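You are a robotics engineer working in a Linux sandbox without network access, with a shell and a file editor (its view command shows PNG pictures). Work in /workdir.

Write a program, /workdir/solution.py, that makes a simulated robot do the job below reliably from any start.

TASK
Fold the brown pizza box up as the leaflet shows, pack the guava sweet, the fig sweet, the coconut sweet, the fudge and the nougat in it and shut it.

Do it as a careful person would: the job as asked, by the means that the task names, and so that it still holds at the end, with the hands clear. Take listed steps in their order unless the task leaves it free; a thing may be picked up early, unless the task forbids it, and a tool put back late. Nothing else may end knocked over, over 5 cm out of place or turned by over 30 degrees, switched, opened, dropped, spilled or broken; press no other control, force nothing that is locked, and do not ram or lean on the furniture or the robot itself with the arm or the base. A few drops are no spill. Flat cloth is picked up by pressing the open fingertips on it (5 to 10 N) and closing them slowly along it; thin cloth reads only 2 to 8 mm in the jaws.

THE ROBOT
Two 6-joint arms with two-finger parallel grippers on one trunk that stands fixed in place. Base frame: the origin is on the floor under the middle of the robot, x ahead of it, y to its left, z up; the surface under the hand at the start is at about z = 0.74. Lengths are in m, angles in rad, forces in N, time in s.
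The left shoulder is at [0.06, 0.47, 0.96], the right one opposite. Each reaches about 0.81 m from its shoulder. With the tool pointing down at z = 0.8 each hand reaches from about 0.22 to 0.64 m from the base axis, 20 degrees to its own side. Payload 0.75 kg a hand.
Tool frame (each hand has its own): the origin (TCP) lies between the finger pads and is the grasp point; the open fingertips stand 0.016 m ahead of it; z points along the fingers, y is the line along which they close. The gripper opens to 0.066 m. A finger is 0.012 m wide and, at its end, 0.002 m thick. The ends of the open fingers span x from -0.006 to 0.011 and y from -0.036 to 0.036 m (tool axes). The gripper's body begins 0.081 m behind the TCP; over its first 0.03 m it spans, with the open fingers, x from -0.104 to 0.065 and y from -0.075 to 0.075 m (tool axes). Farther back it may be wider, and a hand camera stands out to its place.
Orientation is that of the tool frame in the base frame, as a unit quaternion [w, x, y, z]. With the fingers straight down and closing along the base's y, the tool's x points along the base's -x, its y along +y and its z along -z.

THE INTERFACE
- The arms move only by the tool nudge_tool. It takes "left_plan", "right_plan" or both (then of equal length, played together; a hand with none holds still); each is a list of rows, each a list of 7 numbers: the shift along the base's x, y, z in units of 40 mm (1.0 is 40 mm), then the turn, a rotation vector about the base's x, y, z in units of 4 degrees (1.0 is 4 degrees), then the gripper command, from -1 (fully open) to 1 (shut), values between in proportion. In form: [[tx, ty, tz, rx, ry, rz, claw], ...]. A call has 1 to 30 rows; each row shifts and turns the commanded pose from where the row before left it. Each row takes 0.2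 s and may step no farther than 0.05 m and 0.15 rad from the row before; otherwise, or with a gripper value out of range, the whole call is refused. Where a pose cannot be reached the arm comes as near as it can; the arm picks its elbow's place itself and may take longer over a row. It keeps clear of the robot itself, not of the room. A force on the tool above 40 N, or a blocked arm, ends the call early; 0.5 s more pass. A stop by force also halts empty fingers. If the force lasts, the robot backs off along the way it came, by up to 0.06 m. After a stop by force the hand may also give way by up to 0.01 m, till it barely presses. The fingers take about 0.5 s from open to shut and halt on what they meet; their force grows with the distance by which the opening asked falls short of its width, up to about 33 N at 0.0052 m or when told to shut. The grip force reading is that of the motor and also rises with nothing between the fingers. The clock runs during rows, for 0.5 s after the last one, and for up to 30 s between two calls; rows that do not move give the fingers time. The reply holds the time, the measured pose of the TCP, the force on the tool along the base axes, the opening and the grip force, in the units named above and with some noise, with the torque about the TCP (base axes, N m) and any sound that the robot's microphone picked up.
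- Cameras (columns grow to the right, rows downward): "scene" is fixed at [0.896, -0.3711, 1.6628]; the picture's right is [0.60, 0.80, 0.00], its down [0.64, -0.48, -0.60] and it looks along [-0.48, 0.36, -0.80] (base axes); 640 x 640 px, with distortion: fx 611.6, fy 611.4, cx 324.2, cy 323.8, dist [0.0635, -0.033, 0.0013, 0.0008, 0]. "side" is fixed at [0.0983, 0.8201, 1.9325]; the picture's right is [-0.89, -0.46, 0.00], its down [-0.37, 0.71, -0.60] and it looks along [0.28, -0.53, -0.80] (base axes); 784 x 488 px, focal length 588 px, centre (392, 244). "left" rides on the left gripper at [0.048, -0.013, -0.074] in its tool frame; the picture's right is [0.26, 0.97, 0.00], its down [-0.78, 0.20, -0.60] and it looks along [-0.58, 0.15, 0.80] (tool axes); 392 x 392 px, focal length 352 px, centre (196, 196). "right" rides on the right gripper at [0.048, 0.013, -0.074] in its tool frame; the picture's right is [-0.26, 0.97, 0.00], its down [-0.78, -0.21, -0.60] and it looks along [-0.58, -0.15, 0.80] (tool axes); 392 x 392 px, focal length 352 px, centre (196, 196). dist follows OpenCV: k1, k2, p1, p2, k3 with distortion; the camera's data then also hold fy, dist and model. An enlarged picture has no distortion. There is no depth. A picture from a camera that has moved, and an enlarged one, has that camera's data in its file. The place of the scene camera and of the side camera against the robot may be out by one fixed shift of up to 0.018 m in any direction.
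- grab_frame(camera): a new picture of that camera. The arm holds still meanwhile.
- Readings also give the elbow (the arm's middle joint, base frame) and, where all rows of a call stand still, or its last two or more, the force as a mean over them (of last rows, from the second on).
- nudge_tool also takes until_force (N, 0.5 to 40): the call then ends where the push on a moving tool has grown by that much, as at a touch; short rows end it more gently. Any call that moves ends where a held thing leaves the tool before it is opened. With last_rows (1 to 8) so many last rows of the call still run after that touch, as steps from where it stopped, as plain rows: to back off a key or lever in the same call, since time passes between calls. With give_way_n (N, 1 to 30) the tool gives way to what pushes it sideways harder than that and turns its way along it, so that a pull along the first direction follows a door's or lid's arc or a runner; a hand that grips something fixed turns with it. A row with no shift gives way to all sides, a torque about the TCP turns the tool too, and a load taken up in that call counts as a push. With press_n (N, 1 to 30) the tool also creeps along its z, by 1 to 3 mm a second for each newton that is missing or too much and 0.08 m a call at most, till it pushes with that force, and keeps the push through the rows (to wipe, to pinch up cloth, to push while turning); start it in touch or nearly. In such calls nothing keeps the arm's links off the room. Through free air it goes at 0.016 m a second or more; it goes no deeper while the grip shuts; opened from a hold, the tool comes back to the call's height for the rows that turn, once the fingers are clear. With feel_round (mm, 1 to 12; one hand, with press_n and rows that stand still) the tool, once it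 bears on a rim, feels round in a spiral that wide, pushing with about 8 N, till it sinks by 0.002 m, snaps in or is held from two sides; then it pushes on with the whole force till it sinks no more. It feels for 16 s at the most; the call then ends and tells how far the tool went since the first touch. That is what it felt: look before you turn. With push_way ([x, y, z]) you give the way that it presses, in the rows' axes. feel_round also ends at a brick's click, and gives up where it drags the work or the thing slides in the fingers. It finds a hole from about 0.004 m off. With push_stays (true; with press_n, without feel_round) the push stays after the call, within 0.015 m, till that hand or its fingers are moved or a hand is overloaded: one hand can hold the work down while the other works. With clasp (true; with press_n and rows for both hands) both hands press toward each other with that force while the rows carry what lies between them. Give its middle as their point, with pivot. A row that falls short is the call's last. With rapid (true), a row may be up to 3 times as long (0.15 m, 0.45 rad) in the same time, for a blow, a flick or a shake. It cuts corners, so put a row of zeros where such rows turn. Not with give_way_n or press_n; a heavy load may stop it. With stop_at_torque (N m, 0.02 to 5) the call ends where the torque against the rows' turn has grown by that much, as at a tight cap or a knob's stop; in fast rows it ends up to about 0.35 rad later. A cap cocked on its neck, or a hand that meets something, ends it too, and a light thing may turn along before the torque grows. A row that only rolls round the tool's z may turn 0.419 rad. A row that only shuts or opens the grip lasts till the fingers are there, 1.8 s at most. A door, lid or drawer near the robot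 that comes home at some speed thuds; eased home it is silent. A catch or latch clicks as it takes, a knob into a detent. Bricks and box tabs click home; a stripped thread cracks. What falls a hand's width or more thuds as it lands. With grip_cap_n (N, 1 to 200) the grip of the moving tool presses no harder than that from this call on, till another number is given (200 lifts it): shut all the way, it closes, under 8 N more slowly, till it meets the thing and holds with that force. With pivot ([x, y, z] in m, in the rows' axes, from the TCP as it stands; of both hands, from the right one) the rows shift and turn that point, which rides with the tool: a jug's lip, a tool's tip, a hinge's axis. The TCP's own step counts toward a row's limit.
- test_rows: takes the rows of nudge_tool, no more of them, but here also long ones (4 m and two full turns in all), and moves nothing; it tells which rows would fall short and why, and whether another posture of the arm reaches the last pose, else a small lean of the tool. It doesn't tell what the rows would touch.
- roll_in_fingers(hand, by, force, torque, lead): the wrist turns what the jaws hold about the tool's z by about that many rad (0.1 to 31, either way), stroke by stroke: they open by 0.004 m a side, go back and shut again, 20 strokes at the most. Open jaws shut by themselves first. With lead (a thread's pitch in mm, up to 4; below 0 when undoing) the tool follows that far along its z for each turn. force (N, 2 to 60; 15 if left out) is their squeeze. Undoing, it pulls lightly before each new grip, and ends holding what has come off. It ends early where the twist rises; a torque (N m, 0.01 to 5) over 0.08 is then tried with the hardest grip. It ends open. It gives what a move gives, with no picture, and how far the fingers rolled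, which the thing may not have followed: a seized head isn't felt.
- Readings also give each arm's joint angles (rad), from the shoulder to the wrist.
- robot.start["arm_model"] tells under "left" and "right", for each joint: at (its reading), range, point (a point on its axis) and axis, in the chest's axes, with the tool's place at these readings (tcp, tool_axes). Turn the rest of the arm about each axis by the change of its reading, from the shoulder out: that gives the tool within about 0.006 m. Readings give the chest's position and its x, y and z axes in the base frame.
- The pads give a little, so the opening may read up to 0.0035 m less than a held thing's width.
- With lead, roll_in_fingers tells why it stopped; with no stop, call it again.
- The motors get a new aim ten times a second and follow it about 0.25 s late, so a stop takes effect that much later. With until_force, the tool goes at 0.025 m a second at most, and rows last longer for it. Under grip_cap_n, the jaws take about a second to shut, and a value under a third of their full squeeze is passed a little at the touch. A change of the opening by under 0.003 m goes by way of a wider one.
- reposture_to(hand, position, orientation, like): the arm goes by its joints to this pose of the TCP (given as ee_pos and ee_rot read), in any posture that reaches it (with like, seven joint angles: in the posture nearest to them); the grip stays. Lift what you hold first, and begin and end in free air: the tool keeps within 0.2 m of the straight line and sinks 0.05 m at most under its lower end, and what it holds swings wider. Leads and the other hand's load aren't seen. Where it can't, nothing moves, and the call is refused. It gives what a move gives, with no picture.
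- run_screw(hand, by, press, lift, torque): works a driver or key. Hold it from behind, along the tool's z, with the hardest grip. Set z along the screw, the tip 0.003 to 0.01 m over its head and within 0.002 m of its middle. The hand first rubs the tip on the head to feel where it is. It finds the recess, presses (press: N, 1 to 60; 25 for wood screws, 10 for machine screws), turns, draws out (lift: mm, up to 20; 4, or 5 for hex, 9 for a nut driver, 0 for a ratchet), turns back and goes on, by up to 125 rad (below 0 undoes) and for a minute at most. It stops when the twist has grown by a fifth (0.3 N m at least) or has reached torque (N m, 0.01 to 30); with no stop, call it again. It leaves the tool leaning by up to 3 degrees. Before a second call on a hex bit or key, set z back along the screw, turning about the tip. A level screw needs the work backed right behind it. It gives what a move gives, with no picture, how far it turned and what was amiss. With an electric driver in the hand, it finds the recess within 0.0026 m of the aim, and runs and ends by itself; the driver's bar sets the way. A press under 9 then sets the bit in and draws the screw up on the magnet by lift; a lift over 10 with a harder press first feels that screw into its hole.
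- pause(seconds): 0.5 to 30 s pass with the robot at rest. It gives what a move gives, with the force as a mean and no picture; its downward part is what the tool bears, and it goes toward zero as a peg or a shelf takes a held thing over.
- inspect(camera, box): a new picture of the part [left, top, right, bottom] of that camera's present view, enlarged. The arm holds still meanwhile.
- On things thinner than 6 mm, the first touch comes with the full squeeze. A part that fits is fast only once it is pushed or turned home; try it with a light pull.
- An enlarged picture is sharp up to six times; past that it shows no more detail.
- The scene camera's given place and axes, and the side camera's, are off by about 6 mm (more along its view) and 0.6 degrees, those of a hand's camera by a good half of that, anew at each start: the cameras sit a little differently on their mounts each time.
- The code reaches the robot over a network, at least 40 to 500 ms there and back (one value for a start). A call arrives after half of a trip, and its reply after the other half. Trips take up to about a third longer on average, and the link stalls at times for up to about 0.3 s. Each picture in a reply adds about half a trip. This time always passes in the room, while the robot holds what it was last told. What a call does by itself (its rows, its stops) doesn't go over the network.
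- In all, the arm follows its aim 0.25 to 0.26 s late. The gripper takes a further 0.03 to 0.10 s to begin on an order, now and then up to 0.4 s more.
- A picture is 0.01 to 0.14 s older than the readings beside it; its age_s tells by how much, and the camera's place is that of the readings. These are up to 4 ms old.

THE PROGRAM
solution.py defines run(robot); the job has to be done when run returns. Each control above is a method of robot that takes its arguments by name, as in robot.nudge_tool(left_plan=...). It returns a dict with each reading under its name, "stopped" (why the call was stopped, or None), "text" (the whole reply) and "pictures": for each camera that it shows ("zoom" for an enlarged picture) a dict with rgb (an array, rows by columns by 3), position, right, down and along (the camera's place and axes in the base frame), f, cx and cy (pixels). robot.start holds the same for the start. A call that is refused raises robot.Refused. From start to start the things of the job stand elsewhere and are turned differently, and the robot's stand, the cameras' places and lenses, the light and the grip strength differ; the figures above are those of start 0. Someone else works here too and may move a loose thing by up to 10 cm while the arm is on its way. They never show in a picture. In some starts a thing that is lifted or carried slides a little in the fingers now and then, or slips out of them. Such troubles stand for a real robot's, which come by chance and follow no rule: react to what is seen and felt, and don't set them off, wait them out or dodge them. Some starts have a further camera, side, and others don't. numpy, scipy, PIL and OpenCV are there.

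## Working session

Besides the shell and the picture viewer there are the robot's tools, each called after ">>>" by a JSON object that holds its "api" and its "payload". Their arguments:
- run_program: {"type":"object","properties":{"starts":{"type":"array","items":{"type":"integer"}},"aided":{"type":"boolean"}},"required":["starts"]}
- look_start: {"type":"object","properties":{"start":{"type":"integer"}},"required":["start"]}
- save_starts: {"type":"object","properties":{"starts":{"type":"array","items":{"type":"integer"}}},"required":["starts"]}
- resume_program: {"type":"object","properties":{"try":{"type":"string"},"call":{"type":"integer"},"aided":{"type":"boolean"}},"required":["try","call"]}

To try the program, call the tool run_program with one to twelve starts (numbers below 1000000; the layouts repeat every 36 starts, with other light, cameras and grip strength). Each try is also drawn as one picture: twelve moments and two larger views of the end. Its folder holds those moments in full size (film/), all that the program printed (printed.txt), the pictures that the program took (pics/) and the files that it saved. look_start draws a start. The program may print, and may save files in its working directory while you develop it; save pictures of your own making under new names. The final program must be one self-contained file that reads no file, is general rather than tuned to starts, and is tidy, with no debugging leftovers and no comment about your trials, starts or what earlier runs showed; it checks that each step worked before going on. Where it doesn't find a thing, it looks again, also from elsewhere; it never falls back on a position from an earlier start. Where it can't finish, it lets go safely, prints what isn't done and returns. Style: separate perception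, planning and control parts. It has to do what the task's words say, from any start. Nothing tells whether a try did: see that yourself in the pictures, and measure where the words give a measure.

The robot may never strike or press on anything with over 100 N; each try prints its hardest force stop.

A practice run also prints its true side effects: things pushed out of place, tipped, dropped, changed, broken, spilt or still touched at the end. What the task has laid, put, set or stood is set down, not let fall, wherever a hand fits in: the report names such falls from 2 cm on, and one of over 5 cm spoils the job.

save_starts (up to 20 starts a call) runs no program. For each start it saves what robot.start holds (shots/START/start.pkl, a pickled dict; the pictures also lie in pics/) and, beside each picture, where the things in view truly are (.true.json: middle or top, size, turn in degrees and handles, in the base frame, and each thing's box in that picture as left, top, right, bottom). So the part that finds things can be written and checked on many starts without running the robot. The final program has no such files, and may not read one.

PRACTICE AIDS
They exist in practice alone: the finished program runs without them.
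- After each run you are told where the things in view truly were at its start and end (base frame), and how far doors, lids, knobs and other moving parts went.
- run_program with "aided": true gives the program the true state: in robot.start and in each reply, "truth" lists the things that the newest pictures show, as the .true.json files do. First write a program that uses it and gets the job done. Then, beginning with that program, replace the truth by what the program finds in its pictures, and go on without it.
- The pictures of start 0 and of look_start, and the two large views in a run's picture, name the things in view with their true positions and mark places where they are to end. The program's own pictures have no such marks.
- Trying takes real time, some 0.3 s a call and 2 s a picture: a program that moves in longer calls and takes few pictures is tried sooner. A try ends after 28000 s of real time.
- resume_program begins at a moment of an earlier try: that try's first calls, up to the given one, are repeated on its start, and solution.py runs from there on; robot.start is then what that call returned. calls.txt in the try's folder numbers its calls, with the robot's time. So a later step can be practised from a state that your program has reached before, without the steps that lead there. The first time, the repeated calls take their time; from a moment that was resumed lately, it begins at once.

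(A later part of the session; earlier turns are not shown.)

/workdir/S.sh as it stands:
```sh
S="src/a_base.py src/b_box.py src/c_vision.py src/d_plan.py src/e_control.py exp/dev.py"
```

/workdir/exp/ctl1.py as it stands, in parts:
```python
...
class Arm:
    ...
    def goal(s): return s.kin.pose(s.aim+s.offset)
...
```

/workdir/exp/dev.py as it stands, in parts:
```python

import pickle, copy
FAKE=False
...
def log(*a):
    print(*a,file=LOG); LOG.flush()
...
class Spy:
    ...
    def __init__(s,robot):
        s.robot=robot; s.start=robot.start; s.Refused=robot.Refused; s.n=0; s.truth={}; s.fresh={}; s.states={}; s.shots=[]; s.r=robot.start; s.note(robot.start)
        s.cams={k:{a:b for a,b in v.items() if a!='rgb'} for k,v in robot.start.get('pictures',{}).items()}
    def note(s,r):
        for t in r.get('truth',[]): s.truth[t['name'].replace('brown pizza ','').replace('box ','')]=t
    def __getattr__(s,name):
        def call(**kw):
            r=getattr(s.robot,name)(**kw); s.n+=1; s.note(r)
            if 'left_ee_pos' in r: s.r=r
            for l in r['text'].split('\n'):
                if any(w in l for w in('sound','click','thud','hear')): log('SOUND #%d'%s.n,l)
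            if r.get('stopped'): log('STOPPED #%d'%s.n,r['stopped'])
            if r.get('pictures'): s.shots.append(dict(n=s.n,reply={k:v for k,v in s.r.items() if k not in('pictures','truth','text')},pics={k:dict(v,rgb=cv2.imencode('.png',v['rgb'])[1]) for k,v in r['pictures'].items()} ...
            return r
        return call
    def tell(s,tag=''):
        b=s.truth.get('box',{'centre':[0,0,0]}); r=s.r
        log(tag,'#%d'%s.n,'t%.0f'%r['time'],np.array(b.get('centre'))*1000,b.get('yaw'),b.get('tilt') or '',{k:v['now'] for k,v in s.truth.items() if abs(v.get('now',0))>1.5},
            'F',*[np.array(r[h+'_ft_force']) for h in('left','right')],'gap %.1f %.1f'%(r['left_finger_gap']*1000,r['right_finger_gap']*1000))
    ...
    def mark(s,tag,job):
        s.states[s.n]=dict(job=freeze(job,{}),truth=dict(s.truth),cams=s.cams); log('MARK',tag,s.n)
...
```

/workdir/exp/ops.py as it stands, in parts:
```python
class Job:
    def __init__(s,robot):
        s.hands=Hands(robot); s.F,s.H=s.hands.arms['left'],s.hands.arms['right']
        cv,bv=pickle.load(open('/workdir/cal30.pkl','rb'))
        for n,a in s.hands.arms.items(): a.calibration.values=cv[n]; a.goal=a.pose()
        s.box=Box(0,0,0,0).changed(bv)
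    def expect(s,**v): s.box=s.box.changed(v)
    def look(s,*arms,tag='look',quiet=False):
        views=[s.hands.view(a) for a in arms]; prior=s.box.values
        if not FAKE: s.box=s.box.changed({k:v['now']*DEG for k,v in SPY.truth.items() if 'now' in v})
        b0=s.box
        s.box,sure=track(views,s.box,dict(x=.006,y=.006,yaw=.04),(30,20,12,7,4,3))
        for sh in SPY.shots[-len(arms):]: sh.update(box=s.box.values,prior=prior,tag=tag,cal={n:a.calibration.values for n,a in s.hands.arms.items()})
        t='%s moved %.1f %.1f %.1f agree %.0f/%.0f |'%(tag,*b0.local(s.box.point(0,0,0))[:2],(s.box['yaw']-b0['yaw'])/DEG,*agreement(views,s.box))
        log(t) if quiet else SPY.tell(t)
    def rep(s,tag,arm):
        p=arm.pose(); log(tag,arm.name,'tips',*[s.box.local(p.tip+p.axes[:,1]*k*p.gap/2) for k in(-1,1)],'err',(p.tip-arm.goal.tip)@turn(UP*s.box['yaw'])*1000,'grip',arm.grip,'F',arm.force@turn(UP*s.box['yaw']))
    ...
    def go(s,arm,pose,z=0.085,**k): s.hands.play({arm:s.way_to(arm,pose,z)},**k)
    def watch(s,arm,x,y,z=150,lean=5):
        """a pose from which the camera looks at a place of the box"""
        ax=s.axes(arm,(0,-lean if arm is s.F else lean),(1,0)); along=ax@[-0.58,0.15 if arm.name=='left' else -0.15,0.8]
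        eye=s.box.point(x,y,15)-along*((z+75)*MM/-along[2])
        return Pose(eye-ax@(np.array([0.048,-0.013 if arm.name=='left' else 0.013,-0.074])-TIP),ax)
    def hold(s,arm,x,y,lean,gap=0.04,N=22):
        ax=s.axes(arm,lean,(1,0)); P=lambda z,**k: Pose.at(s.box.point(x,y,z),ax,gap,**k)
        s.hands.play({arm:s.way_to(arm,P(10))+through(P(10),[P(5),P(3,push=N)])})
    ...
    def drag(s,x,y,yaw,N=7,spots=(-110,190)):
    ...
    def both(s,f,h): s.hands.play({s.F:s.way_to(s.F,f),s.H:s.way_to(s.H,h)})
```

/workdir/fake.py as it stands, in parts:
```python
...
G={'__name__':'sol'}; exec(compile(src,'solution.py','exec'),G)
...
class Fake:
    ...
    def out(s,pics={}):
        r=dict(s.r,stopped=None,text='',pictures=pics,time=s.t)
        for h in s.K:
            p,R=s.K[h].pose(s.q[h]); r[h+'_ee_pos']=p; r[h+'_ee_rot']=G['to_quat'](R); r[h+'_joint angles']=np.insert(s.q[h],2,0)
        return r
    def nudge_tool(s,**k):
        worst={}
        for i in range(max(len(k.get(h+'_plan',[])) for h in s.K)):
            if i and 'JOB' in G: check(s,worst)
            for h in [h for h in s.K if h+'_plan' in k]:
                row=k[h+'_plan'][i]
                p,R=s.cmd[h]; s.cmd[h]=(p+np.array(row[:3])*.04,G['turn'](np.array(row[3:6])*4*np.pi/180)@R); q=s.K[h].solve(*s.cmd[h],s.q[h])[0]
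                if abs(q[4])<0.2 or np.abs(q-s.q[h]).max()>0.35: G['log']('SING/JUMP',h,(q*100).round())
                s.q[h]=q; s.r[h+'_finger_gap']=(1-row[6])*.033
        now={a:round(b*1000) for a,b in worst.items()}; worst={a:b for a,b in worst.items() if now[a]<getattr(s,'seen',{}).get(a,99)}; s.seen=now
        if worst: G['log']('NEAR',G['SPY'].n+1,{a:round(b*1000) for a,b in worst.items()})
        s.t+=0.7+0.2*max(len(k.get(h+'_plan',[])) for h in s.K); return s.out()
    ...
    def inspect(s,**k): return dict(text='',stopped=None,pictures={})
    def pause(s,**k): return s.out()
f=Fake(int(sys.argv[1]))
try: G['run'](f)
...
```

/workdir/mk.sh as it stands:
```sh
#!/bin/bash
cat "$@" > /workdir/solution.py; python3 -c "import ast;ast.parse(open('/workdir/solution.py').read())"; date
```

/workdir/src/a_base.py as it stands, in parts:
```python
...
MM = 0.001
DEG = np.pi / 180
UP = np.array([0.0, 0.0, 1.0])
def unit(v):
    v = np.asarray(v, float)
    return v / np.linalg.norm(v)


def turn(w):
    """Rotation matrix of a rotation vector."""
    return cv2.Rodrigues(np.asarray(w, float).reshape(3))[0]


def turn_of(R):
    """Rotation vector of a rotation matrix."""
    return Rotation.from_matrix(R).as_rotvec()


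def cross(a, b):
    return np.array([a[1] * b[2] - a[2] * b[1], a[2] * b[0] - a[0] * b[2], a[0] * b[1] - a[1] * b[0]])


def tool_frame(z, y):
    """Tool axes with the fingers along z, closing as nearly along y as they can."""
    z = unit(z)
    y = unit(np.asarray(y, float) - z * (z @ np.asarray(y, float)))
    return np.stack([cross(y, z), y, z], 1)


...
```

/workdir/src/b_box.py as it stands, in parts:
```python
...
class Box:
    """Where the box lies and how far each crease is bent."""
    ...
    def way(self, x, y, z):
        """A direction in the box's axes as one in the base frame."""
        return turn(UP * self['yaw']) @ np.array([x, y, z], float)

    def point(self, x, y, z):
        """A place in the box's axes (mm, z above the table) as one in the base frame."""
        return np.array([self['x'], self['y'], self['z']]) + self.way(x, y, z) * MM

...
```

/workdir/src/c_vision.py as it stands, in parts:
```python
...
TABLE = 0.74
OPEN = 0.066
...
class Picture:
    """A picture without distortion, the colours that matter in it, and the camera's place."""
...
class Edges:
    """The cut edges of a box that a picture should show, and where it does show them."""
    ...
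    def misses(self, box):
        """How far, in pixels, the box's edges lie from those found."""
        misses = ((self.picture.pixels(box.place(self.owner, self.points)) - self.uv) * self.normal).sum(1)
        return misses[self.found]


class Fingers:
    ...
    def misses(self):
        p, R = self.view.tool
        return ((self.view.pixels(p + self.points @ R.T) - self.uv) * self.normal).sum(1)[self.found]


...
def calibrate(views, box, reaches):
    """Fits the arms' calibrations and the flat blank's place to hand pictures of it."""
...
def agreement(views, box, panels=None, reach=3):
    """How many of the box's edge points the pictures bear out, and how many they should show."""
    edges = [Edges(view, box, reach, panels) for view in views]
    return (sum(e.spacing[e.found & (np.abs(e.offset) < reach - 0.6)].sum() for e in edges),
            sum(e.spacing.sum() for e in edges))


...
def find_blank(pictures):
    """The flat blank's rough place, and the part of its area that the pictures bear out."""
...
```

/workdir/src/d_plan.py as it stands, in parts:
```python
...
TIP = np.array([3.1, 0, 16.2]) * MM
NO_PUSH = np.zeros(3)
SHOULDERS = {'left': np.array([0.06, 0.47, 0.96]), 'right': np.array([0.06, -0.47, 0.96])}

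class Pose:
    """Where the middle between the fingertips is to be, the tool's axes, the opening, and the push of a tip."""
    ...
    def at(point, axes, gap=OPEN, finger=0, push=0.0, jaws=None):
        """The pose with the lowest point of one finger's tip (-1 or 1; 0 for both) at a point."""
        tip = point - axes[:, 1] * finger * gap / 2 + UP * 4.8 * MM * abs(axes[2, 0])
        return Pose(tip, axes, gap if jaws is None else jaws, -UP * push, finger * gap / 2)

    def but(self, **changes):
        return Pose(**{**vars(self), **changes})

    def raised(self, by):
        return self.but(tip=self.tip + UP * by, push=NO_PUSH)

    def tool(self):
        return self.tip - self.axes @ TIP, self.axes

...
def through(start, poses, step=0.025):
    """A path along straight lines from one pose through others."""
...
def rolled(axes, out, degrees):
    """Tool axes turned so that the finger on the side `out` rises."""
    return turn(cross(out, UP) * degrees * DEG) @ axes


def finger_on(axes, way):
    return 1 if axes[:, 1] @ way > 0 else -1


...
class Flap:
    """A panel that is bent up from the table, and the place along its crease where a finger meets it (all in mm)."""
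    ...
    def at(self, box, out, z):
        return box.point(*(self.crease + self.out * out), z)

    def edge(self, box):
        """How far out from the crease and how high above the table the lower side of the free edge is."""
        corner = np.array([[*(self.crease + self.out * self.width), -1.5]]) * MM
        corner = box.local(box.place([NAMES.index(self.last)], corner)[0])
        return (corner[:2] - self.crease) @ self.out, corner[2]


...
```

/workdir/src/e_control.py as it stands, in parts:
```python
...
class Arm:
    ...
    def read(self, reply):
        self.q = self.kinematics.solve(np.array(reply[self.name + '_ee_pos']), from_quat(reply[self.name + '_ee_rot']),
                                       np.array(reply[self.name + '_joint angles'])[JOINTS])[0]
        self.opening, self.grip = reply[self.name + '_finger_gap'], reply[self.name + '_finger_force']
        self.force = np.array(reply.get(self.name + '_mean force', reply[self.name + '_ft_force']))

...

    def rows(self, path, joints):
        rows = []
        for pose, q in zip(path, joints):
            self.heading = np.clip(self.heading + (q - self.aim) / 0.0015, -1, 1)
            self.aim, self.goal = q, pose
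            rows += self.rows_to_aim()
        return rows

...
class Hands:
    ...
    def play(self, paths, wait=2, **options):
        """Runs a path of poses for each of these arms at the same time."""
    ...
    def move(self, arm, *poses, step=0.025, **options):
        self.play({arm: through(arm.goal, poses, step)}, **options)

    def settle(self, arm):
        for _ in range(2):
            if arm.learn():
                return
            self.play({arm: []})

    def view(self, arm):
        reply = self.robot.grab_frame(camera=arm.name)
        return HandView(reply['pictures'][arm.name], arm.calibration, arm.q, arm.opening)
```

```bash
cd /workdir; cat >> src/d_plan.py <<'E'


def looking_at(hand, target, height, heading, nod=0, tilt=0):
    """A pose with the tips at a height above the table, whose camera looks at a point.

    The heading counts from straight ahead towards the other arm; a nod makes the view steeper."""
    side = 1 if hand == 'left' else -1
    ahead = turn(UP * -side * heading * DEG)[:, 0]
    axes = turn(cross(UP, ahead) * nod * DEG) @ turn(ahead * side * tilt * DEG) @ tool_frame(-UP, cross(UP, ahead))
    eye, along = axes @ (np.array([0.048, -side * 0.013, -0.074]) - TIP), axes @ [-0.58, side * 0.15, 0.8]
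    return Pose(target - eye - along * (TABLE + height + eye[2] - target[2]) / -along[2], axes)


# place on the blank's front half and on its lid half (mm); height, heading, nod, tilt
SURVEY = [((0, -60), (0, 230), 0.17, 50, 15, 0), ((-90, -130), (-70, 280), 0.16, 0, 0, 18),
          ((80, -110), (80, 270), 0.14, 130, 10, -15), ((-90, -110), (-80, 150), 0.10, 90, 22, 15),
          ((90, 40), (90, 130), 0.11, 90, -15, -20), ((-60, -150), (-40, 320), 0.09, 20, 10, -18),
          ((-70, 20), (-70, 140), 0.09, 70, -10, 22), ((70, -120), (70, 280), 0.08, 100, 0, 0)]


def survey_poses(box, hand):
    """Poses from which a hand sees the flat blank with its joints turned in many ways, each on its own side."""
    side, poses = 1 if hand == 'left' else -1, []
    middle, in_front = box.point(0, 85, 0)[1], box.way(0, -1, 0)[1] * side > 0
    for front, back, *view in SURVEY:
        x, y = front if in_front else back
        pose = looking_at(hand, box.point(x * -np.sign(box.way(1, 0, 0)[0]), y, 0), *view)
        tip = [np.clip(pose.tip[0], 0.27, 0.42), middle + side * max(side * (pose.tip[1] - middle), 0.14), pose.tip[2]]
        poses.append(pose.but(tip=tip))
    return poses
E
python3 - <<'E'
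s=open('/workdir/exp/ops.py').read()
a=s.index("        cv,bv=pickle.load"); b=s.index("    def expect")
s=s[:a]+'''        s.robot=robot
    def survey(s):
        arms=list(s.hands.arms.values())
        s.hands.play({a:through(a.goal,[looking_at(a.name,np.array([0.38,0,TABLE]),0.24,90)],0.04) for a in arms})
        views=[s.hands.view(a) for a in arms]
        s.box,score=find_blank(views+[Picture(s.robot.start['pictures']['scene'])])
        if FAKE: s.box=Box(*SPY.truth0['centre'][:2],TABLE,SPY.truth0['yaw']*DEG)
        log('coarse',s.box['x'],s.box['y'],s.box['yaw']/DEG,score)
        s.box=calibrate(views,s.box,(50,35,24))
        for poses in zip(*[survey_poses(s.box,a.name) for a in arms]):
            s.hands.play({a:through(a.goal,[a.nearest(p)],0.04) for a,p in zip(arms,poses)}); views+=[s.hands.view(a) for a in arms]
        s.box=calibrate(views,s.box,(60,45,30,20,13,8,5,3,3))
        for a in arms: a.goal=a.pose()
        if s.box.way(0,-1,0)[1]<0: s.F,s.H=s.H,s.F
        SPY.tell('CALIBRATED %.1f %.1f %.1f %.1f agree %.0f/%.0f'%(s.box['x']*1000,s.box['y']*1000,s.box['z']*1000,s.box['yaw']/DEG,*agreement(views,s.box)))
        log(np.array([np.median(np.abs(np.r_[0,Edges(v,s.box,8).misses(s.box)])) for v in views]))
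'''+s[b:]
open('/workdir/exp/ops.py','w').write(s)
s=open('/workdir/src/e_control.py').read()
s=s.replace('''    def rows(self, path, joints):''','''    def nearest(self, pose):
        """The pose, drawn towards the shoulder until the arm reaches it with something to spare."""
        wrist = pose.tip - pose.axes[:, 2] * WRIST - SHOULDERS[self.name]
        return pose.but(tip=pose.tip - unit(wrist * [1, 1, 0]) * max(np.linalg.norm(wrist) - 0.56, 0))

    def rows(self, path, joints):''')
open('/workdir/src/e_control.py','w').write(s)
s=open('/workdir/src/d_plan.py').read()
s=s.replace("NO_PUSH = np.zeros(3)\n","WRIST = 0.216\nNO_PUSH = np.zeros(3)\n")
open('/workdir/src/d_plan.py','w').write(s)
s=open('/workdir/exp/dev.py').read()
s=s.replace("""            for l in r['text'].split('\\n'):
                if any(w in l for w in('sound','click','thud','hear')): log('SOUND #%d'%s.n,l)
""","""            for l in r['text'].split('\\n'):
                if l.strip() and not l.startswith(('time:','left_','right_','chest ','left joints','right joints')) and name!='test_rows':
                    key=re.sub(r'[-\\d.]+','',l)[:60]
                    if key not in SEEN or any(w in l for w in('sound','click','thud','hear','short','ended')): log('TEXT #%d'%s.n,l[:400])
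                    SEEN.add(key)
""").replace("import pickle, copy","import pickle, copy, re\nSEEN=set()")
open('/workdir/exp/dev.py','w').write(s)
s=open('/workdir/fake.py').read()
s=s.replace("f=Fake(int(sys.argv[1]))","f=Fake(int(sys.argv[1])); G['Spy'].truth0=pickle.load(open('/workdir/layouts.pkl','rb'))[int(sys.argv[1])]['brown pizza box']")
s=s.replace("if i and 'JOB' in G:","if i and hasattr(G.get('JOB'),'box'):").replace("    def pause(","    def test_rows(s,**k): return dict(text='',stopped=None,pictures={})\n    def pause(")
open('/workdir/fake.py','w').write(s)
E
cat > exp/e10.py <<'E'
def one_hand(j,arm,flap,inside,roll,N=24,cap=15):
    h=j.hands; o=j.box.way(*flap.out,0); ax=j.axes(arm,(0,-5 if arm is j.F else 5) if flap.out[0] else (0,0),flap.out)
    def P(z,r,gap=OPEN,push=0.0,jaws=None): return Pose.at(flap.at(j.box,-inside,z),rolled(ax,o,r),gap,-finger_on(ax,o),push,jaws)
    j.go(arm,P(10,-2.7)); h.settle(arm); j.look(arm,tag='  pre',quiet=True); span=(inside+flap.edge(j.box)[0])*MM
    h.move(arm,P(6,-2.7),P(3,-2.7,push=N),wait=0); j.rep('  press',arm); log('     torque',np.array(SPY.r[arm.name+'_ft_torque'])@cross(o,UP)*10)
    h.play({arm:[P(3,-2.7,span+0.002,N,0)]*2},grip_cap_n=cap,wait=0); j.rep('  squeeze',arm); g=arm.opening
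    h.play({arm:[P(3,r,g-0.004*(r/30)**2,N,0) for r in np.linspace(-2.7,roll,5)[1:]]},wait=0); j.rep('  rolled',arm); SPY.tell('   ')
    last=arm.goal; g=min(OPEN,arm.opening+0.005)
    h.play({arm:[last.but(push=last.push/2),last.raised(0.003).but(gap=g),last.raised(0.02).but(gap=g)]},wait=0)
def two_hands(j,arm,other,flap,spot,hlean,lean,cap,top=32,down=6,P_=8):
    h=j.hands; o=j.box.way(*flap.out,0); ax=rolled(j.axes(arm,lean,flap.out),o,-5); j.hold(other,*spot,hlean,N=24)
    def P(u,z,push=NO_PUSH,gap=OPEN,jaws=None): return Pose.at(flap.at(j.box,u,z),ax,gap,finger_on(ax,o),0,jaws).but(push=push)
    w=flap.width; j.go(arm,P(w+6,7)); h.settle(arm); j.look(arm,tag='  pre',quiet=True)
    h.move(arm,P(w+6,3),P(w+6,0,-UP*down),wait=0); j.rep('  press',arm)
    h.play({arm:[P(w+6,0,-UP*down,jaws=0),P(w+6,0,-UP*down-o*P_/2,jaws=0),P(w+6,0,-UP*down-o*P_,jaws=0)]},grip_cap_n=cap,wait=2); j.rep('  squeeze',arm); g=arm.opening
    h.play({arm:[P(w*np.cos(t*DEG),w*np.sin(t*DEG),-o*P_+UP*1.5,g,0) for t in np.linspace(0,top,5)[1:]]},wait=0); j.rep('  lifted',arm); SPY.tell('   ')
    last=arm.goal; h.play({arm:[last.but(gap=OPEN,push=last.push/2),last.but(gap=OPEN,push=NO_PUSH),last.raised(0.02).but(gap=OPEN)]},wait=0)
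def main(robot):
    global JOB
    JOB=j=Job(robot); h=j.hands; j.survey(); F,H=j.F,j.H
    v=int(abs(robot.start['left_ee_pos'][0])*10000+0.5)
    j.drag(0.39,0.07,np.pi); robot.mark('dragged',j)
    todo=[(F,H,Flap('left side',-30),10,27,(35,30),(0,35),(0,-20)),(F,H,Flap('wall top',0,'inner wall'),4,32,(0,-20),(0,30),(0,-5)),
          (H,F,Flap('left lid wing',262),18,24,(20,200),(14,-30),(0,18)),(H,F,Flap('right lid wing',262),18,24,(-15,200),(14,-30),(0,18)),
          (H,F,Flap('lid flap',0),18,24,(0,200),(14,-30),(0,5)),(F,H,Flap('right side',-30),10,27,(-35,30),(0,35),(0,-20))]
    for i,(arm,other,flap,inside,roll,spot,hlean,lean) in enumerate(todo):
        kind=(v+i)%3
        for t in range(2):
            try:
                if kind==0: one_hand(j,arm,flap,inside,roll)
                else: two_hands(j,arm,other,flap,spot,hlean,lean,(4,8)[kind-1])
                h.move(arm,arm.goal.raised(0.04).but(gap=OPEN),grip_cap_n=200); j.look(arm,tag='RESULT kind %d %s try %d'%(kind,flap.name,t))
            except Setback as e: log('SETBACK',e); break
            if flap.edge(j.box)[1]>4 or FAKE: break
        j.both(j.watch(F,0,-60),j.watch(H,0,230))
E
. ./S.sh; ./mk.sh $S exp/ops.py exp/e10.py; for k in 30 0 4; do python3 fake.py $k 2>&1 | tail -22; done
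```

```text
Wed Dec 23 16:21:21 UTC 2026
RESULT kind 1 left lid wing  NEAR 63 {'left reach': 23}
pre                          NEAR 68 {'right rails-platform': 0}
RESULT kind 2 right lid wing NEAR 72 {'left reach': 23}
pre                          NEAR 87 {'left rails-platform': -9}
time 166.9 calls 91
RESULT kind 1 left lid wing  NEAR 63 {'left reach': 24}
pre                          NEAR 68 {'right rails-platform': 0}
RESULT kind 2 right lid wing NEAR 72 {'left reach': 24}
pre                          NEAR 87 {'left rails-platform': -9}
time 167.1 calls 91
RESULT kind 0 left lid wing  NEAR 63 {'left reach': 23}
pre                          NEAR 68 {'right rails-platform': 0}
RESULT kind 1 right lid wing NEAR 72 {'left reach': 23}
time 165.10000000000002 calls 91
```

```bash
cd /workdir; python3 - <<'E'
s=open('exp/e10.py').read()
s=s.replace("(H,F,Flap('right lid wing',262),18,24,(-15,200),(14,-30),(0,18)),\n          (H,F,Flap('lid flap',0),18,24,(0,200),(14,-30),(0,5)),","(H,F,Flap('lid flap',0),18,24,(0,200),(14,-30),(0,5)),\n          (H,F,Flap('right lid wing',262),18,24,(10,200),(14,-30),(0,18)),")
s=s.replace("        kind=(v+i)%3\n","        kind=(v+i)%3\n        if i==4: j.drag(0.42,0.075,np.pi)\n")
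s+='''    if v%2==0 or FAKE:
        for z in (0,-15,30):
          for lean in (0,20):
            out=[]
            for x in (0.30,0.285,0.27,0.255,0.24):
                p,R=Pose([x,0.1,TABLE+z*MM],j.axes(F,(0,-lean),(1,0))).tool(); p0,R0=F.command
                r=robot.test_rows(left_plan=[[float(a) for a in np.r_[(p-p0)/0.04,turn_of(R@R0.T)/(4*DEG),-1]]]); out.append('%.3f:'%x+r['text'][:110 if z or lean else 400].replace('\\n',' '))
            log('PROBE',z,lean,*out)
'''
open('exp/e10.py','w').write(s)
E
. ./S.sh; ./mk.sh $S exp/ops.py exp/e10.py; for k in 30 0 4; do python3 fake.py $k 2>&1 | tail -22; done
```

```text
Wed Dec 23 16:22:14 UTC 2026
time 175.50000000000006 calls 127
time 175.70000000000005 calls 127
after drag                   NEAR 80 {'hands blob-finger': 18}
pre                          NEAR 84 {'hands blob-rails': 20}
                             NEAR 85 {'hands blob-rails': 18}
time 175.70000000000007 calls 127
```

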